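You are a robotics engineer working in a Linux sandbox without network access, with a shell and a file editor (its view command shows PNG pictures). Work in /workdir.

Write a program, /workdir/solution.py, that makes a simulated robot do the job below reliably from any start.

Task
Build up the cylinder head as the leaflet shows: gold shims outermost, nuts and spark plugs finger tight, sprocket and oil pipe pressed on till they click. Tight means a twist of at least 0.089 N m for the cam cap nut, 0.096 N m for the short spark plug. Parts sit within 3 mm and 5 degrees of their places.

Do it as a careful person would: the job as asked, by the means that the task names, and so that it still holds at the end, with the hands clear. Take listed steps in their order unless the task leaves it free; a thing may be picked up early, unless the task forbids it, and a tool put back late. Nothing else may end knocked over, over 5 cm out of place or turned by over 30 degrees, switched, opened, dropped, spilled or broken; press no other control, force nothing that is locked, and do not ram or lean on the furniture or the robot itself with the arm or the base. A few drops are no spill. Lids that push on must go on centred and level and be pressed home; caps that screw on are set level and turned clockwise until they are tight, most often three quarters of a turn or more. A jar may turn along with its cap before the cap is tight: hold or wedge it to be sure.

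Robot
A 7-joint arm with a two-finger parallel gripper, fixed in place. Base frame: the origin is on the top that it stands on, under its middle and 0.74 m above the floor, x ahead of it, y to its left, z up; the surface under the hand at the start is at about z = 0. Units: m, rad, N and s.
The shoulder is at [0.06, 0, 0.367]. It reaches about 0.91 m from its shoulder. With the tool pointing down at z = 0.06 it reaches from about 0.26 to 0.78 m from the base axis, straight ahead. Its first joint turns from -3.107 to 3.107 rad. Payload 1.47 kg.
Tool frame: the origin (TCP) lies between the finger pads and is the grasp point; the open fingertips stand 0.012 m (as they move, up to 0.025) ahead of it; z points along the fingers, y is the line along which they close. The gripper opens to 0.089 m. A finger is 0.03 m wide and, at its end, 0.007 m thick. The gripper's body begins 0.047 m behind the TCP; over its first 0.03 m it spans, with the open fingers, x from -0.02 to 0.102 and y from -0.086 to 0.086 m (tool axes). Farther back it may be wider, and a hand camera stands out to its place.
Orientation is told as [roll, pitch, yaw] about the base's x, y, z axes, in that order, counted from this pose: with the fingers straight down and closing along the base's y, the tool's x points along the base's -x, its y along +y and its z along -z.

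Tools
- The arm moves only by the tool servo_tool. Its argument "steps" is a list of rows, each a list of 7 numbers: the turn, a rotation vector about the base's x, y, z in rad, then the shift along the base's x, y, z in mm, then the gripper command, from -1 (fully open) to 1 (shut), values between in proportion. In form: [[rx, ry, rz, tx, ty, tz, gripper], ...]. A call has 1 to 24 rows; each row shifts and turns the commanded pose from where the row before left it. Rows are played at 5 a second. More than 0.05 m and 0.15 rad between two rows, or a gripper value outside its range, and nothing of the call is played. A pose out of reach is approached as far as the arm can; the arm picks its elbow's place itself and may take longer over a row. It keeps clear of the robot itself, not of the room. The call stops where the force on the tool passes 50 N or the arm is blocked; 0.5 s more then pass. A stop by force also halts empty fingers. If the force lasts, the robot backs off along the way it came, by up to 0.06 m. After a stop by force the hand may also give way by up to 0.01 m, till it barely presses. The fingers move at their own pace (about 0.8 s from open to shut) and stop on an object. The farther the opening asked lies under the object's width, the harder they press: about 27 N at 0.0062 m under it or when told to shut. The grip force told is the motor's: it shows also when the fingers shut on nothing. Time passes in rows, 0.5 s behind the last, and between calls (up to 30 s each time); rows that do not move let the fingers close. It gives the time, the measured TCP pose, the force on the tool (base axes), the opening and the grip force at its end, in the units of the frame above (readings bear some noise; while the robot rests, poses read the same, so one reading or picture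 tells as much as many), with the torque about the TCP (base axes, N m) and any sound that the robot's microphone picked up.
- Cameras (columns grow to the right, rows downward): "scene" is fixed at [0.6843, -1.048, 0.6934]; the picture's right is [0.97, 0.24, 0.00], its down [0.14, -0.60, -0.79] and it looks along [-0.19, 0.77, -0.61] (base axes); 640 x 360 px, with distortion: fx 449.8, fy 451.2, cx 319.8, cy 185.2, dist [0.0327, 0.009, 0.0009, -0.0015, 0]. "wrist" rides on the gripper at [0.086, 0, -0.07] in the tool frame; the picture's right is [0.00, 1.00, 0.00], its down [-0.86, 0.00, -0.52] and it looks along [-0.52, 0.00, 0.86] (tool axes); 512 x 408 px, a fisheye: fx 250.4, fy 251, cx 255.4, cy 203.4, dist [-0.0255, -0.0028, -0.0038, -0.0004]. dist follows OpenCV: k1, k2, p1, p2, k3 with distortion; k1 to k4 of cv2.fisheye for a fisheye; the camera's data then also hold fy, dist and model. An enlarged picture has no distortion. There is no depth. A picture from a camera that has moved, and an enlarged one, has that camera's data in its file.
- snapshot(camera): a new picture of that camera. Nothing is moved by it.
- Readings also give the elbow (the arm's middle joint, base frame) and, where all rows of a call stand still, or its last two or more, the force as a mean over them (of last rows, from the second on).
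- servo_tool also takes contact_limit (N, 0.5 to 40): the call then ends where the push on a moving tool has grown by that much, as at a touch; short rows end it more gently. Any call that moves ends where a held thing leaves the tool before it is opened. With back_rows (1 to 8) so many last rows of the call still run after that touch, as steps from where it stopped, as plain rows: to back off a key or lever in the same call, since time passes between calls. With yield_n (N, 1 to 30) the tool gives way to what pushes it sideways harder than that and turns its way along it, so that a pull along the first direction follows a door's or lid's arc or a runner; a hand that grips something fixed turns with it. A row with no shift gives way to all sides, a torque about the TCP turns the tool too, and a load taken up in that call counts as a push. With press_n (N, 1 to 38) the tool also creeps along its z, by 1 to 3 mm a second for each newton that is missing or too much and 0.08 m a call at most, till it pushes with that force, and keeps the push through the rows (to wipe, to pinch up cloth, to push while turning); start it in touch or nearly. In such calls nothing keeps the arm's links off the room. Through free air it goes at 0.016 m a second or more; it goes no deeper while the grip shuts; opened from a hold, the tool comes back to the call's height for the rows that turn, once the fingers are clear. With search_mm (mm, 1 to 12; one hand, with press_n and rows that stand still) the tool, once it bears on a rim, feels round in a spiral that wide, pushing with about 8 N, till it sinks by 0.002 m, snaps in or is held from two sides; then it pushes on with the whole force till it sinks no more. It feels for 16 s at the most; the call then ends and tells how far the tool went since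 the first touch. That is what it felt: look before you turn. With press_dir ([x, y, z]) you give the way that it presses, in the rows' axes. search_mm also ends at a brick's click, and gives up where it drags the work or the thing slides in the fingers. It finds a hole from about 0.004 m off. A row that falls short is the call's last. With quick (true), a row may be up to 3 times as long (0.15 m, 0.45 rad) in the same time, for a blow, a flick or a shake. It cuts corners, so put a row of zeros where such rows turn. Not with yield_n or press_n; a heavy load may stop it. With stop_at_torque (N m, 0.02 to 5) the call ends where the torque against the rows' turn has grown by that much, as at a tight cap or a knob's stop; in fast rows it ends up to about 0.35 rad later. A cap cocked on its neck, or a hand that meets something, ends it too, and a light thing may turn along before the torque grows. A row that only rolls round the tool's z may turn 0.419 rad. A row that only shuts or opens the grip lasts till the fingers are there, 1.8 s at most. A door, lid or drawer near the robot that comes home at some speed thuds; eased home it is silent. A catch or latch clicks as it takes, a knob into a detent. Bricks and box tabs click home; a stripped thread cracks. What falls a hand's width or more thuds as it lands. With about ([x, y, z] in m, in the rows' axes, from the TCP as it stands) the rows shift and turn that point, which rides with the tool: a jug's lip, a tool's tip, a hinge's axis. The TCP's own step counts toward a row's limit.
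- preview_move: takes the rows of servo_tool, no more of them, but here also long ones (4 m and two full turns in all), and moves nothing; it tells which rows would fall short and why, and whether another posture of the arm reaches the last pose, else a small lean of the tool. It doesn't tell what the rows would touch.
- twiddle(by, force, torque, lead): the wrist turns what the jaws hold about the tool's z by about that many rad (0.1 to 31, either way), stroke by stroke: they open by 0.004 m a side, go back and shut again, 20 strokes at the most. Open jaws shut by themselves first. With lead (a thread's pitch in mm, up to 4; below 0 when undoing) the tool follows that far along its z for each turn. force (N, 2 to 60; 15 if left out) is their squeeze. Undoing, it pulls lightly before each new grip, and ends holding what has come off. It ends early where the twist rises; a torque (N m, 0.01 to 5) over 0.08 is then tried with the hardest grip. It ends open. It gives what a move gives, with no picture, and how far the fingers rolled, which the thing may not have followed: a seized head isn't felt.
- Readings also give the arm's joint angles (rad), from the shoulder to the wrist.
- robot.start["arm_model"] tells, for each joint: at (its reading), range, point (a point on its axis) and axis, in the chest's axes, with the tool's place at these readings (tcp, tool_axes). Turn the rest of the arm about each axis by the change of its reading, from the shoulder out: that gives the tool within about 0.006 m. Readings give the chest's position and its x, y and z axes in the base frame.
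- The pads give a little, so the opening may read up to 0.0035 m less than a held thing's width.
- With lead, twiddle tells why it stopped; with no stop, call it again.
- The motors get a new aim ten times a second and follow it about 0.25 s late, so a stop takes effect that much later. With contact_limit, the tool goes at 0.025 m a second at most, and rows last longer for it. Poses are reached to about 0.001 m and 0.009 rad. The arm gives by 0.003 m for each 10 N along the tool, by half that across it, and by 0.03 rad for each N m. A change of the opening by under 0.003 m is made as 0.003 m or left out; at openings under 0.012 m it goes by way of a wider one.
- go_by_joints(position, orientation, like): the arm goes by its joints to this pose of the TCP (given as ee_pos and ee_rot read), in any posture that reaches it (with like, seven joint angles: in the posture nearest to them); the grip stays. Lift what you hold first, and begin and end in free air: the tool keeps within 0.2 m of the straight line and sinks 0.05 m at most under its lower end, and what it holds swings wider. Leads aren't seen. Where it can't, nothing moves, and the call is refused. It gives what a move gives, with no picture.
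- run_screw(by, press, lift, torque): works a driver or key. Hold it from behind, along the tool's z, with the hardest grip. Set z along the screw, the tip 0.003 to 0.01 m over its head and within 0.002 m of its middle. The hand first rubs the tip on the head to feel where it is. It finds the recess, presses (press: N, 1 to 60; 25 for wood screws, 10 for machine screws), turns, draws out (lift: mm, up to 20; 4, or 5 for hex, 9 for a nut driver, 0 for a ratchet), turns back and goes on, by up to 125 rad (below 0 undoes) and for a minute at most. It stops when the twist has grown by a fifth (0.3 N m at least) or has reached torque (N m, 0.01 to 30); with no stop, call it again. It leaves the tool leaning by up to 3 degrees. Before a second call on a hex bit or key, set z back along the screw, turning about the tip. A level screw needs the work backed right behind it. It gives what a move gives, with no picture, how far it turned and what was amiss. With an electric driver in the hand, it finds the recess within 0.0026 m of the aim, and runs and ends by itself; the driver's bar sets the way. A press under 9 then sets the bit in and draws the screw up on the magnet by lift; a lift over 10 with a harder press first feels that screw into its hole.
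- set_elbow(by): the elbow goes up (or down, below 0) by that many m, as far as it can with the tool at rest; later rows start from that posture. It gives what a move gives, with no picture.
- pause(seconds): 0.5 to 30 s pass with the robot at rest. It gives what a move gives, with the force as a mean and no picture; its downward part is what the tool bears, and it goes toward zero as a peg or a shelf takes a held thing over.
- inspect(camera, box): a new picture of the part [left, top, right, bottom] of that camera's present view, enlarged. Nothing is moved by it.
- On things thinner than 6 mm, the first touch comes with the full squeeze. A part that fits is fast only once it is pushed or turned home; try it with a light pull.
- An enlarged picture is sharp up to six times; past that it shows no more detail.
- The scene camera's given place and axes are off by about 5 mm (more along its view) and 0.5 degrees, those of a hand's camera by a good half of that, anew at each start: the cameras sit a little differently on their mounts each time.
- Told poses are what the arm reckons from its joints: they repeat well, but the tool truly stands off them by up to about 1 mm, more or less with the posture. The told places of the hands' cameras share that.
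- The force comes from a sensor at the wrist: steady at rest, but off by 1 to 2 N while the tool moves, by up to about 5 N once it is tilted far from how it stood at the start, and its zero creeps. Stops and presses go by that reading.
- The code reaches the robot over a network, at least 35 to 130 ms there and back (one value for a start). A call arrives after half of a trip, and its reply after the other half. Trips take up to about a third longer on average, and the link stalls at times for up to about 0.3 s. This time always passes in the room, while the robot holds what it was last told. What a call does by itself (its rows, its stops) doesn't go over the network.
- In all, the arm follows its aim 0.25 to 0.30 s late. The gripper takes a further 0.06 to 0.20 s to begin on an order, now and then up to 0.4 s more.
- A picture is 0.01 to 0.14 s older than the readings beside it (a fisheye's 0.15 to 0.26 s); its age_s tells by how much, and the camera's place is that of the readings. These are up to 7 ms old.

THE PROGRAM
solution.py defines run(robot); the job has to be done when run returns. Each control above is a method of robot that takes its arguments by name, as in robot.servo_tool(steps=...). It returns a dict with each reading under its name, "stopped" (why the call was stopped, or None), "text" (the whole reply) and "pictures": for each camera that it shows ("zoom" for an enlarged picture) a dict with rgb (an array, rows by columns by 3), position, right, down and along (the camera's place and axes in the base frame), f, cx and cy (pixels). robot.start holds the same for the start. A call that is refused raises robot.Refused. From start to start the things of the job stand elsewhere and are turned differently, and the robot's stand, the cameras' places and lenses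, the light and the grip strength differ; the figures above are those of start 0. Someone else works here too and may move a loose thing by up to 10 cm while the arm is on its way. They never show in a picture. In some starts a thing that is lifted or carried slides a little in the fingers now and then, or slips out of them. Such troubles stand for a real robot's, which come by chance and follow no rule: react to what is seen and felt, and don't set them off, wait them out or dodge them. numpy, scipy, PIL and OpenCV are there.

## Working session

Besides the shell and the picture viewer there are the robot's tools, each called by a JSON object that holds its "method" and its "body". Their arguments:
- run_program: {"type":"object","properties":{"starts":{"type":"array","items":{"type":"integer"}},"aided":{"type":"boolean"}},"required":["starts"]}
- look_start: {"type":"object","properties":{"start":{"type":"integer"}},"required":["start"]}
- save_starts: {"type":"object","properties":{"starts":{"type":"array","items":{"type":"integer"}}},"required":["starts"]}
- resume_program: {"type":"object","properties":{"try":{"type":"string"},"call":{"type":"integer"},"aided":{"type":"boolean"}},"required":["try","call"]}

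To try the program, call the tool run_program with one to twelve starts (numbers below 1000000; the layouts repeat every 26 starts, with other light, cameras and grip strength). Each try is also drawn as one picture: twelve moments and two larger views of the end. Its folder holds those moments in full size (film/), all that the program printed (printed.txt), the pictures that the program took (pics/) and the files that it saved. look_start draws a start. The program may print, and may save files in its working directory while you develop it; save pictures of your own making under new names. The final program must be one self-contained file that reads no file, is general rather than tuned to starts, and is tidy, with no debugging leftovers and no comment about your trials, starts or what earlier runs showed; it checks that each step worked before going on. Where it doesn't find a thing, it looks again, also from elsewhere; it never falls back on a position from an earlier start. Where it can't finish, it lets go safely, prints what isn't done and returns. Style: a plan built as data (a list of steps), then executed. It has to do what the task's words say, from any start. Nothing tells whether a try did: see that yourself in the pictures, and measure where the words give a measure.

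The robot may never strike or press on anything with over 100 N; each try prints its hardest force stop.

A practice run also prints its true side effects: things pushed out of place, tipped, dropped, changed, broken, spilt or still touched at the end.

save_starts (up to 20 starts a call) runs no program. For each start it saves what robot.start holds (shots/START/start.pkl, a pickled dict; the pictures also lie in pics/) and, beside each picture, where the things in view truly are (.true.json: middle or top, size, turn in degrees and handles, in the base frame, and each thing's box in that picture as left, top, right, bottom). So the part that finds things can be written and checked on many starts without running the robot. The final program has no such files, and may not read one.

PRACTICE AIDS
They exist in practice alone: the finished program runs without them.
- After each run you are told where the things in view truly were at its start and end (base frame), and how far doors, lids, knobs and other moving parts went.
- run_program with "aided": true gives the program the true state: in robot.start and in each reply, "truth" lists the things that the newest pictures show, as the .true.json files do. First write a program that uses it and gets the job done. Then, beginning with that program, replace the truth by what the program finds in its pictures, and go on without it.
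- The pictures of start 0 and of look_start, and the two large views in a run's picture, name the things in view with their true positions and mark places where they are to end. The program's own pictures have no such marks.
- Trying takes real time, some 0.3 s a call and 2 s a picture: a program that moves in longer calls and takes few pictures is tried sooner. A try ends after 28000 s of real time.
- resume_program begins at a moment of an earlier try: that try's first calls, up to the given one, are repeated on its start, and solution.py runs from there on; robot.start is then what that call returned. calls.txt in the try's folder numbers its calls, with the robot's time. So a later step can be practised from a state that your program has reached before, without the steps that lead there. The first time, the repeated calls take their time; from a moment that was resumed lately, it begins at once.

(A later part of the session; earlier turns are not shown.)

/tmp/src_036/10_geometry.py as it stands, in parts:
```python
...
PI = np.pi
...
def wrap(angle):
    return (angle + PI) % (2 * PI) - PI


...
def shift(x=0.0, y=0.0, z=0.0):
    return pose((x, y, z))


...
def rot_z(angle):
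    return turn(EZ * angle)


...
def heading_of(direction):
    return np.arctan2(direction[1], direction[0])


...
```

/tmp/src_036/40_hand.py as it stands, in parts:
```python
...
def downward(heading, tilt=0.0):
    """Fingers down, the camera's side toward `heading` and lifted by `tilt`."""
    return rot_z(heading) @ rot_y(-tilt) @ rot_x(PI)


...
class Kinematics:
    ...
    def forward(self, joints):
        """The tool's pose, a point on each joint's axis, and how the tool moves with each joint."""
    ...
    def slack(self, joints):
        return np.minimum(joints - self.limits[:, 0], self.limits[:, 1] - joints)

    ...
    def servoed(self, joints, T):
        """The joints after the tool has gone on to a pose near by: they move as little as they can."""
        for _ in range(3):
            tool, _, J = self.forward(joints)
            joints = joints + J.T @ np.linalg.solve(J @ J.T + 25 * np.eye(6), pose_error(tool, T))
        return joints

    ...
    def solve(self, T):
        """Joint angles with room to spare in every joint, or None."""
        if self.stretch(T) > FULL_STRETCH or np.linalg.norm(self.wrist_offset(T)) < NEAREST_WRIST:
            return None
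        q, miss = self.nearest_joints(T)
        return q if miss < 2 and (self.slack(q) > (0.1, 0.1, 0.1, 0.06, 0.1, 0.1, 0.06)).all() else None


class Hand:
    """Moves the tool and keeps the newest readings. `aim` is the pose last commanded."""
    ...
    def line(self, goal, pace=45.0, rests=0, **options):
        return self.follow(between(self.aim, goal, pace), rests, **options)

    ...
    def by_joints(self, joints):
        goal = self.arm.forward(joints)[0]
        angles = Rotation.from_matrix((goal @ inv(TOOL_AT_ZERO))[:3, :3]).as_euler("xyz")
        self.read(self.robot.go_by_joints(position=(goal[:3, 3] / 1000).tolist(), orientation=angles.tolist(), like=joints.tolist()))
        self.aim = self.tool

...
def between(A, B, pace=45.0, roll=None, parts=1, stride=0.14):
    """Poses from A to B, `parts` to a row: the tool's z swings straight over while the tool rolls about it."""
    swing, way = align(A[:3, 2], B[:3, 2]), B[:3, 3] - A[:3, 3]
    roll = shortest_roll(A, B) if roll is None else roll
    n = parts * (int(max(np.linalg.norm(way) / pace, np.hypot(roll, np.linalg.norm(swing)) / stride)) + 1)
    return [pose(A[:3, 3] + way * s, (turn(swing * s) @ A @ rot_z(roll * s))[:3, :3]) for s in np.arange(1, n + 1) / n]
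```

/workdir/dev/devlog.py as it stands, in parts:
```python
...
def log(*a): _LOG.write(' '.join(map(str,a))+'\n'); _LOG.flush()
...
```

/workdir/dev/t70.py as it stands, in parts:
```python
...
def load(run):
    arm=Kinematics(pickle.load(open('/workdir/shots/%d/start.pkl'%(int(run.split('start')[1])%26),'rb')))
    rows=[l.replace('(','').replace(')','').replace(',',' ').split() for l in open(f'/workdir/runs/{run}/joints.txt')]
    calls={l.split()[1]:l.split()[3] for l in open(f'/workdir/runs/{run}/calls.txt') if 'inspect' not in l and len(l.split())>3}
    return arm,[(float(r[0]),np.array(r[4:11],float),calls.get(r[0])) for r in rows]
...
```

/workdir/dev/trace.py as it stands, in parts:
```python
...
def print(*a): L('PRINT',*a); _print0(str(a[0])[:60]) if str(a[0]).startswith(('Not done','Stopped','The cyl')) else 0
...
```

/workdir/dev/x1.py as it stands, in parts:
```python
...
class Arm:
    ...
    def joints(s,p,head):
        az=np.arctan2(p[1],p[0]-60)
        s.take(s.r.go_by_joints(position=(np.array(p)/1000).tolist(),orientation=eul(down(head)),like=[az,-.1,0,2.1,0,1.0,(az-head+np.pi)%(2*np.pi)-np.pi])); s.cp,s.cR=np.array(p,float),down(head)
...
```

```bash
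cd /workdir; head -3 runs/036_start65/joints.txt; awk '$1>535 && $1<600' runs/036_start65/joints.txt | cut -c1-200; grep -n "go_by_joints" runs/036_start65/calls.txt | head -20; cat dev/trace.py | head -120
```

```text
0.0 (49.0,-479.1,299.6) -1.57 0.06 -0.02 2.05 0.00 1.03 1.55 [0.0591, -0.07, 0.6561]
1.0 (48.6,-478.4,344.5) -1.56 0.02 -0.03 1.97 0.00 1.15 1.54 [0.0591, -0.0579, 0.659]
5.2 (379.7,-275.9,387.9) -0.71 -0.38 -0.00 2.32 -0.00 0.96 0.00 [0.0149, 0.0389, 0.6589]
536.7 (381.3,-152.4,168.6) -0.51 -0.09 0.05 2.67 0.09 0.53 -0.97 [0.085, -0.0112, 0.6631]
537.8 (381.3,-152.4,168.6) -0.51 -0.09 0.05 2.67 0.09 0.53 -0.97 [0.085, -0.0112, 0.6631]
540.0 (420.4,-129.1,88.0) -0.67 0.31 0.21 2.48 0.67 0.50 -2.28 [0.175, -0.077, 0.6309]
541.1 (420.4,-129.2,88.2) -0.67 0.31 0.21 2.48 0.67 0.50 -2.28 [0.1751, -0.0769, 0.6301]
543.7 (420.7,-129.4,48.6) -0.69 0.45 0.24 2.45 0.73 0.40 -2.36 [0.2011, -0.1012, 0.6091]
544.5 (419.8,-129.1,48.2) -0.69 0.45 0.24 2.45 0.73 0.40 -2.37 [0.2011, -0.1012, 0.6091]
545.8 (418.0,-129.0,48.0) -0.69 0.45 0.24 2.45 0.73 0.40 -2.37 [0.2011, -0.1012, 0.6091]
547.2 (419.6,-129.5,97.5) -0.68 0.28 0.21 2.49 0.66 0.52 -2.27 [0.1672, -0.0719, 0.635]
551.0 (354.0,71.3,274.5) -0.27 -0.91 0.52 2.93 0.69 0.82 -0.68 [-0.129, 0.0782, 0.5841]
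552.1 (354.5,71.3,274.7) -0.05 -0.84 0.30 2.95 0.44 0.72 -0.49 [-0.1241, 0.0251, 0.5999]
554.6 (343.9,104.6,75.0) 0.62 0.30 -0.22 3.04 -0.00 -0.54 0.18 [0.1779, 0.0711, 0.6311]
555.9 (343.9,104.5,51.2) 0.59 0.47 -0.19 2.99 -0.03 -0.66 0.21 [0.2131, 0.0898, 0.6059]
557.9 (343.6,104.7,33.3) 0.57 0.58 -0.17 2.96 -0.03 -0.73 0.23 [0.2349, 0.103, 0.5841]
559.1 (343.5,104.7,33.3) 0.58 0.58 -0.17 2.96 -0.03 -0.73 0.23 [0.2349, 0.103, 0.5841]
560.2 (343.0,104.3,73.0) 0.61 0.32 -0.21 3.04 -0.00 -0.56 0.18 [0.182, 0.0721, 0.629]
562.9 (343.2,104.5,72.9) 0.61 0.32 -0.21 3.04 -0.00 -0.56 0.18 [0.182, 0.0721, 0.629]
565.9 (343.5,104.4,172.9) 1.95 0.60 -1.93 2.81 -1.77 -0.64 1.75 [0.05, 0.1579, 0.619]
567.1 (343.8,104.3,173.1) 2.21 0.32 -2.14 2.74 -2.12 -0.38 2.06 [0.0559, 0.0791, 0.6539]
571.2 (276.3,-319.6,132.6) -0.15 0.87 -1.18 2.07 -2.12 -0.97 2.81 [0.287, -0.083, 0.5411]
572.2 (277.7,-319.7,132.6) -0.15 0.87 -1.18 2.07 -2.11 -0.97 2.81 [0.287, -0.083, 0.5411]
574.5 (276.9,-319.7,92.0) -0.21 0.92 -1.08 2.08 -2.03 -0.90 2.75 [0.2931, -0.0959, 0.5251]
575.7 (277.2,-319.6,92.1) -0.21 0.92 -1.08 2.08 -2.03 -0.90 2.75 [0.2939, -0.0961, 0.5239]
577.1 (276.7,-319.8,142.0) -0.13 0.85 -1.19 2.07 -2.14 -0.98 2.83 [0.2851, -0.0801, 0.5449]
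583.3 (284.3,-330.0,181.9) -0.11 0.85 -1.27 1.98 -2.20 -1.08 2.90 [0.2829, -0.075, 0.55]
584.1 (290.8,-340.0,223.0) -0.10 0.84 -1.33 1.89 -2.25 -1.19 2.95 [0.2801, -0.0741, 0.554]
586.1 (408.1,-521.3,265.0) -0.42 0.52 -0.85 1.93 -1.54 -0.39 2.20 [0.205, -0.1079, 0.6041]
588.5 (377.8,-275.9,369.0) 0.45 0.45 -1.56 1.81 -2.55 -1.13 2.60 [0.1971, 0.009, 0.631]
589.6 (388.3,-286.2,357.7) 0.18 0.59 -1.37 1.64 -2.49 -1.29 2.59 [0.2382, -0.0201, 0.605]
591.5 (567.7,-409.9,413.4) -0.10 0.38 -0.93 1.77 -1.68 -0.50 1.76 [0.1929, -0.0559, 0.6272]
593.7 (377.9,-276.1,369.5) 0.46 0.43 -1.55 1.81 -2.57 -1.12 2.62 [0.1932, 0.007, 0.6331]
595.0 (389.0,-285.7,357.5) 0.18 0.58 -1.35 1.64 -2.50 -1.28 2.60 [0.2361, -0.019, 0.6071]
596.9 (569.1,-405.3,414.3) -0.10 0.37 -0.92 1.77 -1.71 -0.48 1.78 [0.1901, -0.0551, 0.6292]
599.2 (378.4,-276.2,369.7) 0.45 0.44 -1.55 1.81 -2.55 -1.13 2.61 [0.196, 0.008, 0.6321]
2:2 5.2 s go_by_joints
160:160 276.5 s go_by_joints
161:161 278.1 s go_by_joints
205:205 354.8 s go_by_joints
355:355 586.1 s go_by_joints
359:359 591.5 s go_by_joints
363:363 596.9 s go_by_joints
367:367 602.3 s go_by_joints
372:372 609.0 s go_by_joints
376:376 614.4 s go_by_joints
381:381 620.6 s go_by_joints
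385:385 626.8 s go_by_joints
389:389 633.5 s go_by_joints
393:393 638.8 s go_by_joints
398:398 646.0 s go_by_joints
403:403 653.1 s go_by_joints
407:407 659.9 s go_by_joints
411:411 665.8 s go_by_joints
416:416 673.2 s go_by_joints
420:420 680.7 s go_by_joints

# ---- development tracing (not part of the final program)
import os as _os, functools as _ft, traceback as _tb
_S=dict(f=None,fits=[],views=[],n=0,t=0.0,truth=[],depth=0,calls=0)
QUICK=globals().get('QUICK',False)
def _H(): return inv(_S['f'].bench.head) if _S['f'] else np.eye(4)
def _p(v): return '('+','.join('%.1f'%x for x in v)+')'
def _at(part): return _p(apply(_H(),part.centre))+'z%.2f'%part.pose[2,2]
def _lean(T): return '%d/%d'%(np.degrees(np.arctan2(T[2,0],-T[2,2])),np.degrees(np.arcsin(T[2,1].clip(-1,1))))
def L(*a): log('%6.1f'%_S['t'],*a)
def _true(part,T=None):
    c=apply(part.pose if T is None else T,part.kind.shape.centre); key=part.kind.name.split()[-1]
    ts=[t for t in _S['truth'] or [] if t['name'].split()[-1]==key]
    if not ts: return ''
    t=min(ts,key=lambda t:np.linalg.norm(np.array(t['centre'])*1000-c))
    return ' TRUE-est%s t%s'%(_p(_H()[:3,:3]@(np.array(t['centre'])*1000-c)),t['tilt'])
_read0=Hand.read
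def _read(s,r):
    try: _read0(s,r)
    finally: _read1(s,r)
def _read1(s,r):
    _S['t']=r.get('t',0)
    with open('joints.txt','a') as f: f.write('%.1f %s %s %s\n'%(_S['t'],_p(s.tool[:3,3]),' '.join('%.2f'%q for q in s.joints),r.get('elbow')))
    said=_said(s.text) if _S['f'] else []
    if said: L('   said',said,'at',_p(apply(_H(),s.tool[:3,3])),'F',_p(_H()[:3,:3]@s.force),'w%.1f'%s.opening)
Hand.read=_read
_refine0=refine
def refine(*a,**k):
    f=_refine0(*a,**k); _S['fits'].append((a[0],f)); return f
_es0=edge_support
def edge_support(*a,**k):
    f=_es0(*a,**k); _S.setdefault('es',[]).append(f); return f
_pic0=Hand.picture
def _pic(s,p,r):
    v=_pic0(s,p,r); _S['views'].append(v); _S['n']+=1; v.n=_S['n']; b=_S['f'].bench
    with open('state.pkl','ab') as f: _pickle.dump(dict(n=v.n,told=v.told,focal=v.focal,middle=v.middle,mounting=s.mounting,opening=s.opening,head=b.head,leaflet=b.leaflet,joints=s.joints,tool=s.tool,truth=_S['truth'],
        parts=[(q.kind.name,q.pose,q.fitted,q.looks) for q in b.parts],held=b.parts.index(b.held) if b.held else None,in_hand=b.in_hand),f)
    return v
Hand.picture=_pic
def _draw(label,extra=()):
    b=_S['f'].bench; _os.makedirs('ov',exist_ok=True)
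    for v in _S['views']:
        im=(255*(v.rgb[:,:,::-1]/255.)**.8).astype(np.uint8)
        items=list(extra)+([(b.held.kind.shape,v.tool@b.in_hand)] if b.held else [])
        for k,(shape,T) in enumerate(items):
            for q in outline(shape,T,v,[it for it in items if it[0] is not shape])[1]: cv2.circle(im,tuple(np.round(q*8).astype(int)),7,(255,0,255) if shape is HEAD else (0,0,255),-1,cv2.LINE_AA,3)
        cv2.putText(im,'%d %s'%(v.n,label),(4,16),0,.55,(0,255,255),1,cv2.LINE_AA)
        cv2.imwrite('ov/%03d_%s.jpg'%(v.n,label.split()[0]),im,[1,80])
    _S['views']=[]
def _wrap(cls,name):
    def deco(after):
        orig=getattr(cls,name)
        def w(s,*a,**k):
            i=len(_S['fits']); b=_S['f'].bench; pre=dict(in_hand=b.in_hand,pose=a[0].pose if a and isinstance(a[0],Part) else None,t=_time.time()); r=None
            try: r=orig(s,*a,**k); return r
            finally:
                try: after(s,r,[f for f in _S['fits'][i:]],pre,*a,**k)
                except Exception: log(_tb.format_exc())
        setattr(cls,name,w); return after
    return deco
def _m(fits,head=False): return '/'.join('%.2f'%f.match for sh,f in fits if (sh is HEAD)==head)
def _dh(b,pre):
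    c=b.held.kind.shape.centre
    return 'dhand%s %s'%(_p(apply(b.in_hand,c)-apply(pre['in_hand'],c)),_p(np.degrees(rotvec_between(pre['in_hand'],b.in_hand))))
@_wrap(Scout,'find_head')
def _(s,r,fits,pre): L('head',_p(s.bench.head[:3,3]),'%.1f'%np.degrees(heading_of(s.bench.head[:,0])),_m(fits,True)); _S['views']=[]
@_wrap(Scout,'take_stock')
def _(s,r,fits,pre,*a):
    L('stock',' '.join(p.kind.name[:4]+'(%d,%d,%d z%.1f)'%(*apply(_H(),p.centre),p.pose[2,2]) for p in s.bench.parts if not p.fitted and not p.looks),'shims',[p.kind.name[0] for p in s.bench.parts if p.kind in SHIMS],'%.0fs'%(_time.time()-pre['t']))
    _draw('stock',[(p.kind.shape,p.pose) for p in s.bench.parts])
@_wrap(Scout,'examine')
def _(s,r,fits,pre,part):
    L('examine',part.kind.name,r,_at(part),'moved',_p(part.centre-apply(pre['pose'],part.kind.shape.centre)),'ev',' '.join('%.0f'%f.evidence for sh,f in fits[:6]),'es',' '.join('%.0f/%.2f'%(f.evidence,f.match) for f in _S.pop('es',[])[:6]),_true(part)); _draw('examine',[(part.kind.shape,part.pose)])
@_wrap(Scout,'search_head')
def _(s,r,fits,pre,part):
    own=sorted([f for sh,f in fits if sh is part.kind.shape and f.length],key=lambda f:-f.evidence); g=part.kind.shape.girth
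    L('SEARCH',part.kind.name,r,_at(part),'pics',_S['views'][0].n,' '.join('%.2f/%.2f'%(f.evidence/g,f.match)+_p(apply(_H()@f.pose,part.kind.shape.centre)) for f in own[:3]),_true(part),'%.0fs'%(_time.time()-pre['t']))
    _draw('search',[(part.kind.shape,part.pose if r else own[0].pose)])
@_wrap(Scout,'track')
def _(s,r,fits,pre,part):
    L('  track',r,_m(fits),'len%.0f'%fits[0][1].length,'moved',_p(_H()[:3,:3]@(apply(fits[0][1].pose,part.kind.shape.centre)-apply(pre['pose'],part.kind.shape.centre))),_true(part)); _draw('track',[(part.kind.shape,fits[0][1].pose)])
@_wrap(Scout,'sight_grip')
def _(s,r,fits,pre):
    b=s.bench; L('  grip w%.1f'%s.hand.opening,_m(fits),_dh(b,pre),_true(b.held,s.hand.tool@b.in_hand)); _draw('grip')
@_wrap(Scout,'sight_seat')
def _(s,r,fits,pre,step):
    b=s.bench; h=fits[-1][1].pose; T=s.hand.tool@b.in_hand if r is None else r[1]; own=[f for f in fits if f[0] is not HEAD]
    slid=max(own[1:],key=lambda f:f[1].evidence)[1]; c=step.kind.shape.centre
    L('  seat %.2f/%.2f'%(own[0][1].match,slid.match),'slid',_p(s.hand.tool[:3,:3].T@(apply(slid.pose,c)-apply(own[0][1].pose,c))),_dh(b,pre),'head',_m(fits,True),_p(apply(_H(),h[:3,3])),'off',_p(apply(inv(h),apply(T,c))-apply(step.seat,c)),_true(b.held,T)); _draw('seat',[(HEAD,h)])
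@_wrap(Scout,'gauge')
def _(s,r,fits,pre,step):
    own=[f for sh,f in fits if sh is step.kind.shape]
    L('  gauge views',len(_S['views']),'best %.2f'%max(f.match for f in own),'head',_m(fits,True),*(('gap %.1f aside %.1f'%step.gap_of(s.bench.head,step.part.pose),_true(step.part)) if step.part else ('LOST',))); _draw('gauge',[(HEAD,s.bench.head)]+([(step.kind.shape,step.part.pose)] if step.part else []))
@_wrap(Planner,'move_aside')
def _(s,m,fits,pre,part,step,rival=None):
    if rival is None and m: L('ASIDE',step,_at(part),'c%.1f w%d'%(m.cost,m.hold.width),_lean(m.pick.tool),'to',_p(apply(_H(),m.put.tool[:3,3])))
@_wrap(Planner,'move_for')
def _(s,m,fits,pre,part,step):
    L('PLAN',step,_at(part),'NONE' if m is None else '%s c%.1f w%d %s o%d > %s o%d at %s'%('seat' if m.to_seat else 'DOWN',m.cost,m.hold.width,_lean(m.pick.tool),m.pick.opening,_lean(m.put.tool),m.put.opening,_p(apply(_H(),m.put.tool[:3,3]))),'%.0fs'%(_time.time()-pre['t']))
@_wrap(Fitter,'push_in')
def _(s,r,fits,pre,step,head): L('  push',r,'gap %.1f aside %.1f'%step.gap_of(head,s.hand.tool@s.bench.in_hand),'F',_p(_H()[:3,:3]@s.hand.force))
@_wrap(Fitter,'click')
def _(s,r,fits,pre,step): L('  click',r,'tool',_p(apply(_H(),s.hand.tool[:3,3])))
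@_wrap(Fitter,'set_down')
def _(s,r,fits,pre,st,goal): L('  set down',_m(fits)); _draw('down')
def _q(q): return ' '.join('%.2f'%x for x in q)
_st0=Bench.unwind
def _st(s):
    q=s.hand.joints; t=_S['t']; L('  unwind',_q(q)); _st0(s); L('  unwound',_q(s.hand.joints),'%.1fs'%(_S['t']-t))
Bench.unwind=_st
_pl0=Bench.play
def _pl(s,legs):
    q=q0=s.hand.joints
    for k,leg in enumerate(legs or ()):
        if k: q=s.arm.raised(q)
        for T in leg: q=s.arm.servoed(q,T)
    try: _pl0(s,legs)
    finally:
        room=s.arm_room(s.hand.joints,s.obstacles())
        if np.abs(q-s.hand.joints).max()>0.3 or len(legs or ())>1 or room<20: L('  route',[len(l) for l in legs or ()],_q(q0),'pred',_q(q),'is',_q(s.hand.joints),'room %.0f'%room)
```

```bash
cd /workdir; grep -h "unwind\|unwound" runs/03[2346]_*/log.txt | awk '{print}' | grep -v "^ *[67][0-9][0-9]\.[0-9]   unwind 0.4" | head -70; echo; for d in runs/03[2346]_*; do python3 - <<E
import re,numpy as np
q=[];t=[]
for l in open('$d/joints.txt'):
    m=re.match(r'(\S+) \(.*?\) (.*?) \[',l)
    if m: q.append(list(map(float,m[2].split()))); t.append(float(m[1]))
q=np.array(q);t=np.array(t)
neg=q[:,5]<0.05
print('$d',len(q),'j6<0.05:',neg.sum(),'min j6 %.2f'%q[:,5].min(),'max j4 %.2f'%q[:,3].max(), 'j4>2.95:',(q[:,3]>2.95).sum(), 'times',sorted(set((t[neg]//30*30).astype(int).tolist()))[:12])
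E
done; python3 - <<E
import pickle
s=pickle.load(open('/workdir/shots/0/start.pkl','rb'))
print(s['arm_model']['range'])
E
```

```text
1409.2   unwind 2.18 -0.56 -2.36 3.05 0.02 -0.68 2.27
1416.2   unwound 0.11 -0.07 0.00 2.07 0.00 1.15 2.50 7.0s
 452.0   unwind 1.64 -0.93 -2.33 2.33 0.44 0.73 -2.47
 458.6   unwound -0.09 -0.07 -0.03 2.07 0.00 1.15 -1.44 6.6s
  96.7   unwind 1.95 0.31 -1.21 2.52 0.55 0.58 1.59
 106.7   unwound 0.71 -0.08 -0.02 2.07 -0.00 1.15 2.00 10.0s
 274.4   unwind -0.86 0.24 0.95 2.71 -0.61 0.35 0.40
 505.2   unwind 2.34 -0.33 -2.14 2.65 -0.77 0.41 0.64
 510.2   unwound 0.33 -0.07 0.02 2.07 0.00 1.15 0.09 5.0s
 324.7   unwind -0.51 0.65 0.23 2.05 -2.61 0.49 2.68
 330.4   unwound -0.45 -0.08 0.14 2.07 0.01 1.15 0.21 5.7s
 238.9   unwind 0.73 1.18 0.89 1.11 2.50 -1.32 -2.03
 246.5   unwound 1.03 -0.08 0.16 2.08 0.01 1.14 0.80 7.6s
 432.6   unwind 1.86 -0.18 -1.80 2.62 -0.37 0.50 -1.97
 438.1   unwound 0.13 -0.07 -0.02 2.07 -0.00 1.15 -2.24 5.5s
1627.0   unwind 0.27 0.28 -0.19 2.84 1.18 0.95 2.81
1651.8   unwound 0.76 -0.08 0.01 2.08 0.01 1.14 -1.50 24.8s
1665.9   unwind -1.01 0.67 0.74 2.25 -2.80 0.29 2.24
1674.0   unwound -0.01 -0.08 -0.11 2.07 -0.01 1.15 -0.12 8.1s
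1948.3   unwind 2.00 0.66 -1.89 2.41 0.61 0.86 0.40
1954.0   unwound 0.15 -0.07 -0.04 2.07 -0.00 1.15 0.80 5.7s
 184.0   unwind 2.04 -0.91 -2.28 2.27 1.29 0.45 -2.80
 191.4   unwound 0.11 -0.07 -0.02 2.07 0.00 1.15 -0.95 7.4s
 528.5   unwind 1.66 -0.44 -2.04 2.69 -0.37 0.58 -0.63
 535.0   unwound -0.07 -0.07 -0.02 2.08 0.00 1.14 -0.71 6.5s
1742.7   unwind -0.47 0.46 -0.01 2.68 2.60 1.07 -2.84
1751.0   unwound -0.29 -0.07 0.03 2.07 0.00 1.15 -0.17 8.3s
 138.7   unwind 1.69 0.48 -1.67 2.94 1.11 0.54 -0.82
 149.3   unwound -0.27 -0.07 -0.03 2.07 0.00 1.15 -0.07 10.6s
1815.4   unwind 1.24 -0.64 -2.35 2.27 -0.53 1.04 0.39
1823.1   unwound -1.05 -0.08 -0.03 2.08 -0.01 1.14 -0.01 7.7s
 178.6   unwind 1.68 0.28 -0.96 2.64 0.62 0.41 -0.14
 192.9   unwound 0.60 -0.08 0.01 2.08 0.00 1.14 0.32 14.3s
1514.0   unwind 0.22 0.25 -0.41 2.66 2.54 0.32 0.47
1521.8   unwound -0.27 -0.07 0.01 2.07 0.00 1.15 2.50 7.8s
 381.0   unwind 1.37 0.38 -1.94 2.73 0.70 0.63 -1.41
 387.7   unwound -0.61 -0.08 -0.03 2.08 0.00 1.14 -0.89 6.7s
 574.4   unwind 1.95 -0.85 -1.72 2.37 -0.48 0.46 -0.93
 579.0   unwound 0.43 -0.08 -0.01 2.08 -0.00 1.14 -0.99 4.6s
1681.0   unwind 0.07 0.48 -0.34 2.64 2.81 1.03 -2.96
1689.4   unwound -0.17 -0.08 -0.04 2.08 -0.00 1.14 -0.21 8.4s
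 588.5   unwind 2.28 0.27 -2.00 2.81 0.64 0.75 0.22
 594.1   unwound 0.35 -0.08 -0.05 2.08 -0.01 1.14 0.83 5.6s
1080.9   unwind 1.56 -1.05 -2.62 1.61 1.21 0.64 -2.40
1092.8   unwound -0.88 -0.07 -0.07 2.07 0.00 1.15 -0.94 11.9s
1324.2   unwind 1.78 0.58 -2.04 3.00 0.94 0.65 0.40
1332.9   unwound -0.51 -0.07 -0.04 2.07 -0.00 1.15 1.02 8.7s
1390.5   unwind 2.77 -0.27 -2.59 2.86 0.57 -0.14 -0.94
1398.7   unwound 0.18 -0.08 -0.06 2.08 -0.01 1.14 -0.41 8.2s
1616.4   unwind 0.11 0.15 -0.02 2.77 2.44 0.34 0.29
1622.2   unwound 0.07 -0.07 0.03 2.07 0.00 1.15 2.50 5.8s
1298.1   unwind -0.21 1.42 0.61 0.79 0.01 0.60 -1.09
1314.5   unwound 0.01 -0.07 0.11 2.07 0.01 1.14 -0.74 16.4s
 495.1   unwind -2.55 -0.54 2.19 2.46 0.94 0.55 2.17
 500.5   unwound -0.48 -0.08 0.00 2.07 -0.01 1.15 2.51 5.4s
 536.8   unwind -2.64 0.41 2.30 2.26 -0.41 0.95 0.32
 542.9   unwound -0.45 -0.07 0.01 2.07 0.00 1.15 0.00 6.1s
1602.5   unwind 1.79 -1.02 -2.40 1.43 -0.61 1.40 0.30
1609.6   unwound -0.82 -0.07 -0.03 2.07 -0.00 1.15 -0.06 7.1s
 155.5   unwind 2.49 -0.56 -2.24 2.05 -0.33 0.94 0.98
 160.5   unwound 0.28 -0.08 -0.02 2.08 -0.01 1.14 0.81 5.0s
1607.2   unwind 0.03 0.28 -0.22 2.58 2.53 0.25 0.45
1613.4   unwound -0.29 -0.07 0.04 2.07 0.00 1.15 2.50 6.2s
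 325.6   unwind 0.41 0.20 -1.16 2.57 0.37 0.52 0.51
 334.7   unwound -0.74 -0.08 -0.05 2.08 -0.00 1.14 0.78 9.1s
 859.1   unwind 0.37 0.30 -0.72 2.98 -0.12 -0.38 0.60
 871.9   unwound -0.40 -0.08 -0.05 2.08 0.00 1.14 0.33 12.8s
1124.3   unwind 1.36 -0.73 -2.38 2.04 -0.80 0.70 0.56
1130.9   unwound -1.07 -0.08 0.04 2.08 0.00 1.14 0.01 6.6s
 809.9   unwind 2.65 0.47 -1.92 2.39 0.38 0.78 0.57

runs/032_start17 480 j6<0.05: 26 min j6 -0.86 max j4 3.09 j4>2.95: 22 times [180, 450, 660, 1380, 1410, 1560]
runs/032_start5 503 j6<0.05: 0 min j6 0.10 max j4 2.88 j4>2.95: 0 times []
runs/032_start6 667 j6<0.05: 28 min j6 -1.35 max j4 3.10 j4>2.95: 41 times [120, 180, 390, 600, 630, 690, 810, 930, 1110]
runs/032_start8 466 j6<0.05: 17 min j6 -0.47 max j4 2.96 j4>2.95: 2 times [120, 300, 900, 930, 1380]
runs/033_start10 581 j6<0.05: 11 min j6 -1.32 max j4 3.05 j4>2.95: 1 times [210, 240, 1650]
runs/033_start11 528 j6<0.05: 29 min j6 -1.01 max j4 3.11 j4>2.95: 17 times [150, 210, 240, 300, 1470]
runs/033_start12 18 j6<0.05: 0 min j6 0.62 max j4 2.78 j4>2.95: 0 times []
runs/033_start15 17 j6<0.05: 0 min j6 0.36 max j4 2.95 j4>2.95: 0 times []
runs/033_start18 17 j6<0.05: 0 min j6 0.62 max j4 2.82 j4>2.95: 0 times []
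runs/033_start20 522 j6<0.05: 16 min j6 -1.51 max j4 3.04 j4>2.95: 6 times [180, 540, 1500, 1590, 1620]
runs/033_start22 463 j6<0.05: 5 min j6 -0.11 max j4 3.00 j4>2.95: 1 times [570, 1470]
runs/033_start9 412 j6<0.05: 18 min j6 -0.63 max j4 3.08 j4>2.95: 9 times [360, 810, 990, 1260, 1320, 1350, 1500]
runs/034_start12 404 j6<0.05: 2 min j6 0.00 max j4 3.02 j4>2.95: 2 times [420]
runs/034_start14 484 j6<0.05: 24 min j6 -1.51 max j4 3.03 j4>2.95: 2 times [210, 240, 420, 510, 1170]
runs/034_start15 579 j6<0.05: 10 min j6 -1.56 max j4 2.96 j4>2.95: 1 times [150, 600]
runs/034_start18 540 j6<0.05: 15 min j6 -0.31 max j4 3.02 j4>2.95: 13 times [420, 1350, 1380]
runs/034_start23 429 j6<0.05: 18 min j6 -1.46 max j4 2.99 j4>2.95: 8 times [180, 660, 1290, 1320]
runs/034_start24 550 j6<0.05: 22 min j6 -1.32 max j4 2.99 j4>2.95: 2 times [180, 240, 270, 510, 1350]
runs/034_start25 518 j6<0.05: 14 min j6 -1.49 max j4 3.01 j4>2.95: 10 times [390, 480, 1110, 1140, 1170, 1590]
runs/034_start7 212 j6<0.05: 0 min j6 0.07 max j4 2.84 j4>2.95: 0 times []
runs/036_start52 412 j6<0.05: 14 min j6 -0.06 max j4 3.04 j4>2.95: 2 times [150, 1110, 1230]
runs/036_start53 566 j6<0.05: 16 min j6 -0.56 max j4 2.98 j4>2.95: 2 times [810, 840, 1380]
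runs/036_start55 466 j6<0.05: 2 min j6 -0.06 max j4 2.99 j4>2.95: 3 times [420]
runs/036_start56 494 j6<0.05: 0 min j6 0.07 max j4 3.02 j4>2.95: 1 times []
runs/036_start65 325 j6<0.05: 105 min j6 -1.30 max j4 3.04 j4>2.95: 6 times [150, 180, 330, 480, 510, 540, 570, 600, 630, 660, 690, 720]
runs/036_start68 467 j6<0.05: 20 min j6 -1.43 max j4 3.06 j4>2.95: 15 times [180, 360, 450, 660, 1410]
runs/036_start71 390 j6<0.05: 2 min j6 0.00 max j4 3.05 j4>2.95: 9 times [480]
runs/036_start73 427 j6<0.05: 8 min j6 -0.13 max j4 3.08 j4>2.95: 6 times [210, 390, 1200]
[[-3.05433, 3.05433], [-2.02458, 2.05949], [-3.05433, 3.05433], [-0.05236, 3.15905], [-3.05433, 3.05433], [-1.65806, 3.10669], [-3.05433, 3.05433]]
```

```bash
cd /workdir; cat build.sh; cat dev/devlog.py; python3 - <<E
import re,glob,numpy as np
Q=[]
for d in sorted(glob.glob('runs/03[2346]_*')):
    last=None
    for l in open(d+'/joints.txt'):
        m=re.match(r'(\S+) \(.*?\) (.*?) \[',l)
        if not m: continue
        q=np.array(list(map(float,m[2].split())))
        if (q[5]<-0.2 and abs(q[4])>1.2) or abs(q[4])>2.4 or abs(q[2])>2.2:
            if all(np.abs(q-p).max()>0.7 for p in Q): Q.append(q)
print(len(Q))
open('dev/e9cfg.py','w').write('POSTURES='+str([list(map(float,q)) for q in Q])+'\n')
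for q in Q: print(q)
E
```

```text
#!/bin/sh
# build.sh            -> the final program;  build.sh a.py b.py -> library + those files (development)
if [ $# -eq 0 ]; then cat src/*.py > solution.py; else cat src/*.py "$@" > solution.py; fi
python3 -m py_compile solution.py && wc -l solution.py

# ---- development logging (not part of the final program)
import pickle as _pickle, time as _time, json as _json
np.set_printoptions(precision=1,suppress=True,linewidth=200)
_LOG=open('log.txt','w'); _T0=_time.time()
def log(*a): _LOG.write(' '.join(map(str,a))+'\n'); _LOG.flush()
_SKIP=('t','ee_pos','ee_rot','contact_force','ft_torque','opening','joint angles','elbow','chest position','chest axes',"joints allow a turn about the tool's z of",'gripper_force','mean force','stops so far','hardest press of base, trunk or arm so far')
def _said(text): return [l.replace("the force on the tool changed by as much as was asked; the commanded pose now lies on the row's line, as far along as the tool got","TOUCH")[:170] for l in text.split('\n') if l.split(':')[0] not in _SKIP and l.strip()]
29
[ 2.27 -0.33 -2.42  3.03 -0.12 -0.46  1.83]
[ 0.27  0.4  -0.21  2.68  2.5   0.51  0.21]
[ 1.66 -0.92 -2.34  2.33  0.47  0.74 -2.49]
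[ 2.4  -0.36 -2.21  2.64 -0.84  0.4   0.69]
[-0.42  0.64  0.15  2.04 -2.62  0.47  2.74]
[ 1.68  1.12  0.07  1.9   1.51 -1.13 -0.15]
[ 0.73  1.18  0.89  1.11  2.5  -1.32 -2.03]
[ 0.85  0.67  0.61  1.51  1.7  -0.5  -1.08]
[ 2.23 -0.38 -2.25  2.58 -0.78  0.42 -1.68]
[ 0.    0.34 -0.34  2.14 -2.31 -0.33  2.1 ]
[ 2.02 -0.92 -2.27  2.27  1.27  0.45 -2.79]
[ 1.94 -0.56 -2.36  2.68 -0.55  0.42 -0.52]
[-0.49  0.5   0.01  2.66  2.62  1.08 -2.86]
[ 1.24 -0.64 -2.35  2.27 -0.53  1.04  0.39]
[-1.32  0.71 -0.02  2.42  2.43  1.07 -2.82]
[ 0.6   0.17 -0.18  2.77 -2.42  0.15 -0.3 ]
[ 0.14  0.13 -0.33  2.53  2.58  0.32 -2.73]
[ 1.42 -0.44 -2.29  2.28  1.27  0.31 -1.42]
[ 1.63 -1.08 -2.71  1.56  1.29  0.7  -2.46]
[ 1.64 -0.4  -2.49  2.96  0.42 -0.29 -1.19]
[ 2.8  -0.25 -2.7   2.88  0.21 -0.14 -0.65]
[-2.73 -0.47  2.37  2.48  0.81  0.44  2.27]
[-2.64  0.41  2.3   2.26 -0.41  0.95  0.32]
[ 1.8  -1.01 -2.42  1.43 -0.59  1.4   0.29]
[-0.41  1.07 -0.83  1.81  2.64  0.39 -1.88]
[-1.47  0.73  0.14  1.92 -2.62  0.44  2.72]
[ 1.95  0.6  -1.93  2.81 -1.77 -0.64  1.75]
[-0.15  0.87 -1.18  2.07 -2.12 -0.97  2.81]
[ 0.91  0.86 -0.97  2.57  2.92  0.82 -2.23]
```

```bash
cd /workdir; cat > dev/e9.py <<'E'
def run(robot):
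    hand=Hand(robot); arm=hand.arm
    np.set_printoptions(precision=2,suppress=True)
    def go(q):
        try: hand.by_joints(q); return '+' if np.abs(hand.joints-q).max()<0.3 else '?'
        except robot.Refused as e: return '-'
    def plain_for():
        outward = arm.outward(hand.aim[:3, 3])
        side = wrap(heading_of(hand.aim[:, 1]) + PI / 2 - outward).clip(-2.5, 2.5)
        return arm.solve(shift(*arm.shoulder[:2]) @ rot_z(outward) @ shift(450, 0, 345) @ downward(side))
    hand.line(shift(z=max(0, 345 - hand.aim[2, 3])) @ hand.aim)
    go(plain_for())
    k0=int(abs(robot.start['ee_pos'][0])*1e4)%2
    for k,q in list(enumerate(POSTURES))+[(99,[-0.10,0.38,-0.93,1.77,-1.68,-0.50,1.76]),(98,[0.45,0.45,-1.56,1.81,-2.55,-1.13,2.60])]:
        q=np.array(q); T=arm.forward(q)[0]
        for S in between(T,shift(z=max(0,380-T[2,3]))@T,20): q=arm.servoed(q,S)
        if arm.slack(q).min()<0: log(k,'skip'); continue
        s=''.join(go(x) for x in np.linspace(hand.joints,q,2+int(np.abs(q-hand.joints).max()/0.6))[1:])
        there=hand.joints.copy(); plain=plain_for()
        u=''.join(go(x) for x in np.linspace(hand.joints, plain, 2 + int(np.abs(plain - hand.joints)[:6].max() / 1.1))[1:])
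        log(k,'to',s,there,'miss %.2f'%np.abs(there-q).max(),'unwind',u,hand.joints,'t',hand.text.split('\n')[0])
        if u[-1]!='+':
            u=''.join(go(x) for x in np.linspace(hand.joints, plain, 2 + int(np.abs(plain - hand.joints)[:6].max() / 0.4))[1:])
            log('   again',u,hand.joints)
E
./build.sh dev/devlog.py dev/e9cfg.py dev/e9.py
```

```text
2322 solution.py
```

{"method": "run_program", "body": {"starts": [65], "aided": true}}

```text
start 65: the program ran to its end; ended at 282 s after 174 calls; force stops 0; side effects: none; picture: runs/037_start65/film.png
truly, at the start (base frame, m): bucket tappet middle [0.559, -0.609, 0.013], turned -94.0 degrees; gold valve shim middle [0.435, -0.625, 0.025], turned 90.0 degrees; bucket tappet middle [0.553, -0.355, 0.012], turned 44.0 degrees; blue valve shim middle [0.435, -0.578, 0.025], turned 90.0 degrees; bucket tappet middle [0.562, -0.25, 0.013], turned -90.0 degrees; blue valve shim middle [0.435, -0.484, 0.025], turned 90.0 degrees; bucket tappet middle [0.324, -0.416, 0.027], turned -35.0 degrees; gold valve shim middle [0.435, -0.531, 0.025], turned 90.0 degrees; twin camshaft middle [0.277, -0.301, 0.075], turned -59.0 degrees; cam bearing cap middle [0.552, -0.541, 0.009], turned 102.0 degrees; cam bearing cap middle [0.252, -0.512, 0.025], turned 172.0 degrees; thrust spacer middle [0.405, -0.095, 0.035], turned -180.0 degrees; cam cap nut middle [0.375, -0.625, 0.022], turned 90.0 degrees; cam cap nut middle [0.388, -0.676, 0.007], turned 54.0 degrees; cam cap nut middle [0.398, -0.511, 0.022], turned 99.0 degrees; cam cap nut middle [0.532, -0.479, 0.022], turned 103.0 degrees
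truly, at the end (base frame, m): bucket tappet middle [0.559, -0.609, 0.013], turned -94.0 degrees; gold valve shim middle [0.435, -0.625, 0.025], turned 90.0 degrees; bucket tappet middle [0.553, -0.355, 0.012], turned 44.0 degrees; blue valve shim middle [0.435, -0.578, 0.025], turned 90.0 degrees; bucket tappet middle [0.562, -0.25, 0.013], turned -90.0 degrees; blue valve shim middle [0.435, -0.484, 0.025], turned 90.0 degrees; bucket tappet middle [0.324, -0.416, 0.027], turned -35.0 degrees; gold valve shim middle [0.435, -0.531, 0.025], turned 90.0 degrees; twin camshaft middle [0.277, -0.301, 0.075], turned -59.0 degrees; cam bearing cap middle [0.552, -0.541, 0.009], turned 102.0 degrees; cam bearing cap middle [0.252, -0.512, 0.025], turned 172.0 degrees; thrust spacer middle [0.405, -0.095, 0.035], turned -180.0 degrees; cam cap nut middle [0.375, -0.625, 0.022], turned 90.0 degrees; cam cap nut middle [0.388, -0.676, 0.007], turned 54.0 degrees; cam cap nut middle [0.398, -0.511, 0.022], turned 99.0 degrees; cam cap nut middle [0.532, -0.479, 0.022], turned 103.0 degrees
```

```bash
cd /workdir; cat runs/037_start65/log.txt
```

```text
0 skip
1 to +++ [-0.22 -0.93  0.12  2.76  0.52  0.94  2.25] miss 0.01 unwind + [ 0.05 -0.07  0.04  2.07  0.    1.15  2.5 ] t t: 9.6
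2 to ++++++++ [ 0.54 -0.37 -1.12  2.33  0.72  1.38 -2.1 ] miss 0.01 unwind ++ [-0.08 -0.07 -0.04  2.07 -0.    1.15 -1.43] t t: 24.4
3 to ++++ [ 1.23 -0.63 -0.69  2.31 -0.41  1.36  0.46] miss 0.07 unwind + [ 0.34 -0.07  0.    2.07 -0.    1.14  0.07] t t: 31.9
4 to ++ [-0.07 -0.01 -0.29  2.21 -1.16  0.14  1.25] miss 0.18 unwind ++ [-0.23 -0.07 -0.06  2.07 -0.01  1.15  0.23] t t: 39.4
5 to ++++ [ 1.54  0.35  0.21  1.95  1.84 -1.24 -0.92] miss 0.04 unwind +++ [ 1.28 -0.08 -0.08  2.08 -0.01  1.14  0.94] t t: 52.5
6 skip
7 to +++++ [ 0.76  0.7   0.83  1.26  1.93 -0.69 -1.47] miss 0.01 unwind ++ [ 0.93 -0.08  0.17  2.08  0.02  1.14  0.6 ] t t: 63.7
8 to +++++ [ 1.05 -0.57 -0.76  2.25 -0.4   1.33 -1.88] miss 0.03 unwind + [ 0.12 -0.07 -0.01  2.07 -0.    1.15 -2.24] t t: 72.7
9 to +++?+++++ [ 0.51  0.15 -0.79  1.74 -2.85 -0.85  2.75] miss 0.02 unwind +?+ [-0.1  -0.08 -0.03  2.08 -0.    1.15 -0.12] t t: 92.3
10 to ++++ [ 1.56  0.42 -2.01  2.33  1.5   1.48 -2.13] miss 0.04 unwind ++ [ 0.16 -0.07 -0.06  2.07 -0.    1.15 -0.94] t t: 102.0
11 to ++ [ 0.75 -0.77 -0.75  2.35 -0.18  1.56 -0.41] miss 0.01 unwind + [-0.02 -0.07 -0.03  2.07 -0.01  1.15 -0.67] t t: 106.3
12 to +++ [-0.22 -0.61 -0.01  2.75  1.73  0.24 -1.57] miss 0.02 unwind ++ [-0.28 -0.08  0.01  2.08  0.01  1.14 -0.16] t t: 114.7
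13 to ?+++ [ 0.81  0.23 -2.    1.96  0.12  1.8  -0.19] miss 0.07 unwind ++ [-1.06 -0.08 -0.03  2.07 -0.01  1.15 -0.02] t t: 124.6
14 to +++ [-1.21 -0.42  0.01  2.61  1.64  0.49 -1.64] miss 0.04 unwind ++ [-1.17 -0.08  0.08  2.08  0.01  1.14 -0.32] t t: 132.7
15 to ++++ [ 0.98 -1.06 -0.24  2.72 -0.48  1.25 -2.2 ] miss 0.01 unwind + [ 0.49 -0.08 -0.01  2.08  0.    1.14 -2.5 ] t t: 142.0
16 to +++ [-0.21 -0.53  0.02  2.7   0.62  0.26 -0.75] miss 0.05 unwind + [-0.23 -0.08  0.02  2.07  0.    1.14 -0.23] t t: 149.1
17 to ?+++ [ 1.22  0.17 -2.25  2.19  1.08  0.89 -0.9 ] miss 0.09 unwind +++ [-0.74 -0.08 -0.04  2.08 -0.01  1.15 -0.18] t t: 160.8
18 to +++++ [ 1.48 -0.45 -2.57  1.7   1.06  0.88 -1.85] miss 0.13 unwind +++ [-0.89 -0.08 -0.05  2.08 -0.01  1.14 -0.94] t t: 173.2
19 to +- [-0.81 -0.47 -0.1   2.34  0.    1.2  -0.83] miss 0.39 unwind + [-0.79 -0.08 -0.1   2.08 -0.01  1.14 -0.82] t t: 177.4
20 to +++++- [ 1.79  0.76 -2.1   2.42  0.55  1.33 -0.98] miss 0.53 unwind ++ [-0.16 -0.07 -0.02  2.07  0.    1.15 -0.49] t t: 188.8
21 to +++++ [-1.5  -0.49  0.85  2.18  0.37  1.32  2.52] miss 0.04 unwind + [-0.51 -0.07  0.03  2.07  0.    1.14  2.5 ] t t: 198.3
22 to ++++ [-2.56  0.47  2.25  2.23 -0.47  1.01  0.36] miss 0.08 unwind +++ [-0.46 -0.08  0.02  2.07  0.    1.15  0.  ] t t: 209.6
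23 to ++++ [ 1.86 -0.78 -2.24  0.95 -0.49  2.06  0.22] miss 0.07 unwind +++ [-0.83 -0.08 -0.01  2.08 -0.    1.14 -0.06] t t: 221.1
24 to ++ [-0.24  0.32 -0.96  2.04  0.92  0.09 -0.62] miss 0.04 unwind + [-1.22 -0.08 -0.03  2.08 -0.    1.14  0.08] t t: 225.9
25 to ++ [-1.26  0.08 -0.15  2.13 -1.08  0.13  1.18] miss 0.01 unwind + [-1.21 -0.08 -0.14  2.08 -0.01  1.14  0.23] t t: 230.9
26 to ++++++ [ 1.93  0.94 -2.34  2.35 -2.23 -1.35  2.17] miss 0.05 unwind +++ [ 0.37 -0.08 -0.01  2.08 -0.    1.14  0.11] t t: 246.4
27 skip
28 to +++++ [ 2.27  0.6  -2.48  2.66  1.39  0.25 -1.13] miss 0.08 unwind +++ [-0.29 -0.08 -0.02  2.08  0.    1.14 -0.06] t t: 259.0
99 to ++++ [-0.1   0.38 -0.92  1.76 -1.69 -0.49  1.77] miss 0.01 unwind ++ [-0.61 -0.08 -0.06  2.07 -0.01  1.15 -0.07] t t: 268.6
98 to +++++ [ 0.46  0.48 -1.62  1.79 -2.51 -1.18  2.57] miss 0.05 unwind +++ [-0.68 -0.08 -0.04  2.08 -0.    1.14  0.  ] t t: 281.4
```

```bash
cd /workdir; sed -n 350,364p runs/036_start65/calls.txt; cat > dev/e9.py <<'E'
def run(robot):
    robot.start.setdefault('pictures',{}).setdefault('wrist',None)
    if 'arm_model' not in robot.start: robot.start.update(ARM)
    hand=Hand(robot); arm=hand.arm; hand.command=1.0
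    np.set_printoptions(precision=2,suppress=True)
    def go(q):
        try: hand.by_joints(q); return '+' if np.abs(hand.joints-q).max()<0.3 else '?'
        except robot.Refused as e: log('   refused',q,arm.forward(q)[0][:3,3],e); return '-'
    def plain_for():
        outward = arm.outward(hand.aim[:3, 3])
        side = wrap(heading_of(hand.aim[:, 1]) + PI / 2 - outward).clip(-2.5, 2.5)
        return arm.solve(shift(*arm.shoulder[:2]) @ rot_z(outward) @ shift(450, 0, 345) @ downward(side))
    log(hand.joints,hand.opening)
    for rep,stride in enumerate((1.1,1.1,0.6,5,0.8,1.5)):
        if rep:
            q=np.array([0.18,0.59,-1.37,1.64,-2.49,-1.29,2.59])
            log('back',''.join(go(x) for x in np.linspace(hand.joints,q,2+int(np.abs(q-hand.joints).max()/0.6))[1:]),hand.joints)
        plain=plain_for()
        u=''.join(go(x) for x in np.linspace(hand.joints, plain, 2 + int(np.abs(plain - hand.joints)[:6].max() / stride))[1:])
        log(stride,'unwind',u,hand.joints,hand.opening)
E
python3 - <<E
import pickle
s=pickle.load(open('/workdir/shots/13/start.pkl','rb'))
print(s.keys())
open('dev/e9cfg.py','w').write('ARM='+repr({k:s[k] for k in ('arm_model',)})+'\n')
E
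cat dev/e9cfg.py | cut -c1-300; ./build.sh dev/devlog.py dev/e9cfg.py dev/e9.py
```

```text
350 575.7 s servo_tool
351 575.8 s inspect
352 577.1 s servo_tool
353 583.3 s servo_tool
354 584.1 s servo_tool
355 586.1 s go_by_joints
356 588.5 s servo_tool
357 588.6 s inspect
358 589.6 s servo_tool
359 591.5 s go_by_joints
360 593.7 s servo_tool
361 593.8 s inspect
362 595.0 s servo_tool
363 596.9 s go_by_joints
364 599.2 s servo_tool
dict_keys(['stopped', 'text', 't', 'ee_pos', 'ee_rot', 'contact_force', 'ft_torque', 'opening', 'gripper_force', 'joint angles', 'elbow', 'chest position', 'chest axes', 'pictures', 'arm_model'])
ARM={'arm_model': {'at': [-1.44025, -0.10228, 0.05498, 2.13471, 0.00628, 1.10951, 1.75336], 'range': [[-3.05433, 3.05433], [-2.02458, 2.05949], [-3.05433, 3.05433], [-0.05236, 3.15905], [-3.05433, 3.05433], [-1.65806, 3.10669], [-3.05433, 3.05433]], 'point': [[0.06, 0.0, 0.0], [0.06, 0.0, 0.0], [0.0
2318 solution.py
```

{"method": "resume_program", "body": {"try": "036_start65", "call": 358, "aided": true}}

```text
start 65: the program ran to its end; ended at 613 s after 27 calls; force stops 0; side effects: ch cam is still touched; picture: runs/038_start65/film.png
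truly, at the start (base frame, m): bucket tappet middle [0.559, -0.609, 0.013], turned -94.0 degrees; gold valve shim middle [0.435, -0.625, 0.025], turned 90.0 degrees; bucket tappet middle [0.553, -0.355, 0.012], turned 44.0 degrees; blue valve shim middle [0.435, -0.578, 0.025], turned 90.0 degrees; bucket tappet middle [0.562, -0.25, 0.013], turned -90.0 degrees; blue valve shim middle [0.435, -0.484, 0.025], turned 90.0 degrees; bucket tappet middle [0.324, -0.416, 0.027], turned -35.0 degrees; gold valve shim middle [0.435, -0.531, 0.025], turned 90.0 degrees; twin camshaft middle [0.277, -0.301, 0.075], turned -59.0 degrees; cam bearing cap middle [0.552, -0.541, 0.009], turned 102.0 degrees; cam bearing cap middle [0.252, -0.512, 0.025], turned 172.0 degrees; thrust spacer middle [0.405, -0.095, 0.035], turned -180.0 degrees; cam cap nut middle [0.375, -0.625, 0.022], turned 90.0 degrees; cam cap nut middle [0.388, -0.676, 0.007], turned 54.0 degrees; cam cap nut middle [0.398, -0.511, 0.022], turned 99.0 degrees; cam cap nut middle [0.532, -0.479, 0.022], turned 103.0 degrees
truly, at the end (base frame, m): bucket tappet middle [0.408, -0.242, 0.075], turned -152.0 degrees; gold valve shim middle [0.409, -0.398, 0.088], turned 76.0 degrees; blue valve shim middle [0.408, -0.342, 0.088], turned 61.0 degrees; bucket tappet middle [0.408, -0.298, 0.075], turned 67.0 degrees; blue valve shim middle [0.408, -0.298, 0.088], turned -135.0 degrees; bucket tappet middle [0.408, -0.398, 0.075], turned 70.0 degrees; gold valve shim middle [0.409, -0.242, 0.088], turned 62.0 degrees; twin camshaft middle [0.375, -0.278, 0.338], turned -8.0 degrees; cam bearing cap middle [0.552, -0.541, 0.009], turned 102.0 degrees; cam bearing cap middle [0.252, -0.512, 0.025], turned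 172.0 degrees; thrust spacer middle [0.405, -0.095, 0.035], turned 0.0 degrees; cam cap nut middle [0.375, -0.625, 0.022], turned 90.0 degrees; cam cap nut middle [0.388, -0.676, 0.007], turned 54.0 degrees; cam cap nut middle [0.398, -0.511, 0.022], turned 99.0 degrees; cam cap nut middle [0.532, -0.479, 0.022], turned 103.0 degrees; cam sprocket middle [0.405, -0.03, 0.048], turned 0.0 degrees
```

```bash
cd /workdir; cat runs/038_start65/log.txt
```

```text
[ 0.18  0.58 -1.36  1.64 -2.49 -1.29  2.58] 17.1
   refused [-0.42  0.14 -0.46  1.93 -0.83  0.33  0.86] [ 480.61 -500.45  432.51] it found no way there; nothing moved
   refused [-0.72 -0.08 -0.    2.07 -0.    1.14 -0.  ] [ 399.07 -295.76  345.  ] it found no way there; nothing moved
1.1 unwind +-- [-0.1   0.38 -0.93  1.77 -1.67 -0.49  1.75] 17.1
back ++ [ 0.2   0.62 -1.42  1.65 -2.45 -1.3   2.56]
   refused [-0.41  0.15 -0.47  1.93 -0.82  0.33  0.86] [ 474.63 -505.49  425.22] it found no way there; nothing moved
   refused [-0.72 -0.08 -0.    2.07 -0.    1.14  0.01] [ 397.77 -297.24  345.  ] it found no way there; nothing moved
1.1 unwind +-- [-0.12  0.38 -0.93  1.79 -1.65 -0.49  1.72] 17.1
back ++ [ 0.2   0.62 -1.42  1.65 -2.45 -1.31  2.56]
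   refused [-0.35  0.2  -0.57  1.9  -0.98  0.16  1.02] [ 499.98 -509.79  437.74] it found no way there; nothing moved
   refused [-0.54  0.06 -0.28  1.99 -0.49  0.65  0.51] [ 429.5  -459.66  385.63] it found no way there; nothing moved
   refused [-0.72 -0.08 -0.    2.07 -0.    1.14  0.  ] [ 397.27 -297.8   345.  ] it found no way there; nothing moved
0.6 unwind ++--- [-0.11  0.38 -0.94  1.8  -1.49 -0.37  1.6 ] 17.1
back ++ [ 0.19  0.62 -1.4   1.64 -2.46 -1.31  2.56]
   refused [-0.72 -0.08 -0.    2.07 -0.    1.14  0.  ] [ 397.4  -297.66  345.  ] it found no way there; nothing moved
5 unwind - [ 0.19  0.62 -1.4   1.64 -2.46 -1.31  2.56] 17.1
back + [ 0.19  0.61 -1.4   1.64 -2.46 -1.31  2.57]
   refused [-0.27  0.27 -0.7   1.86 -1.23 -0.08  1.28] [ 539.18 -488.22  445.32] it found no way there; nothing moved
   refused [-0.49  0.1  -0.35  1.97 -0.62  0.53  0.64] [ 445.79 -482.96  403.23] it found no way there; nothing moved
   refused [-0.72 -0.08 -0.    2.07 -0.    1.14  0.  ] [ 397.67 -297.35  345.  ] it found no way there; nothing moved
0.8 unwind +--- [-0.03  0.45 -1.06  1.74 -1.86 -0.7   1.95] 17.1
back ++ [ 0.19  0.61 -1.41  1.64 -2.46 -1.3   2.56]
   refused [-0.27  0.27 -0.7   1.86 -1.23 -0.08  1.28] [ 537.81 -489.71  445.51] it found no way there; nothing moved
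   refused [-0.72 -0.08 -0.    2.07 -0.    1.14  0.  ] [ 397.44 -297.61  345.  ] it found no way there; nothing moved
1.5 unwind -- [ 0.19  0.61 -1.41  1.64 -2.46 -1.3   2.56] 17.1
```

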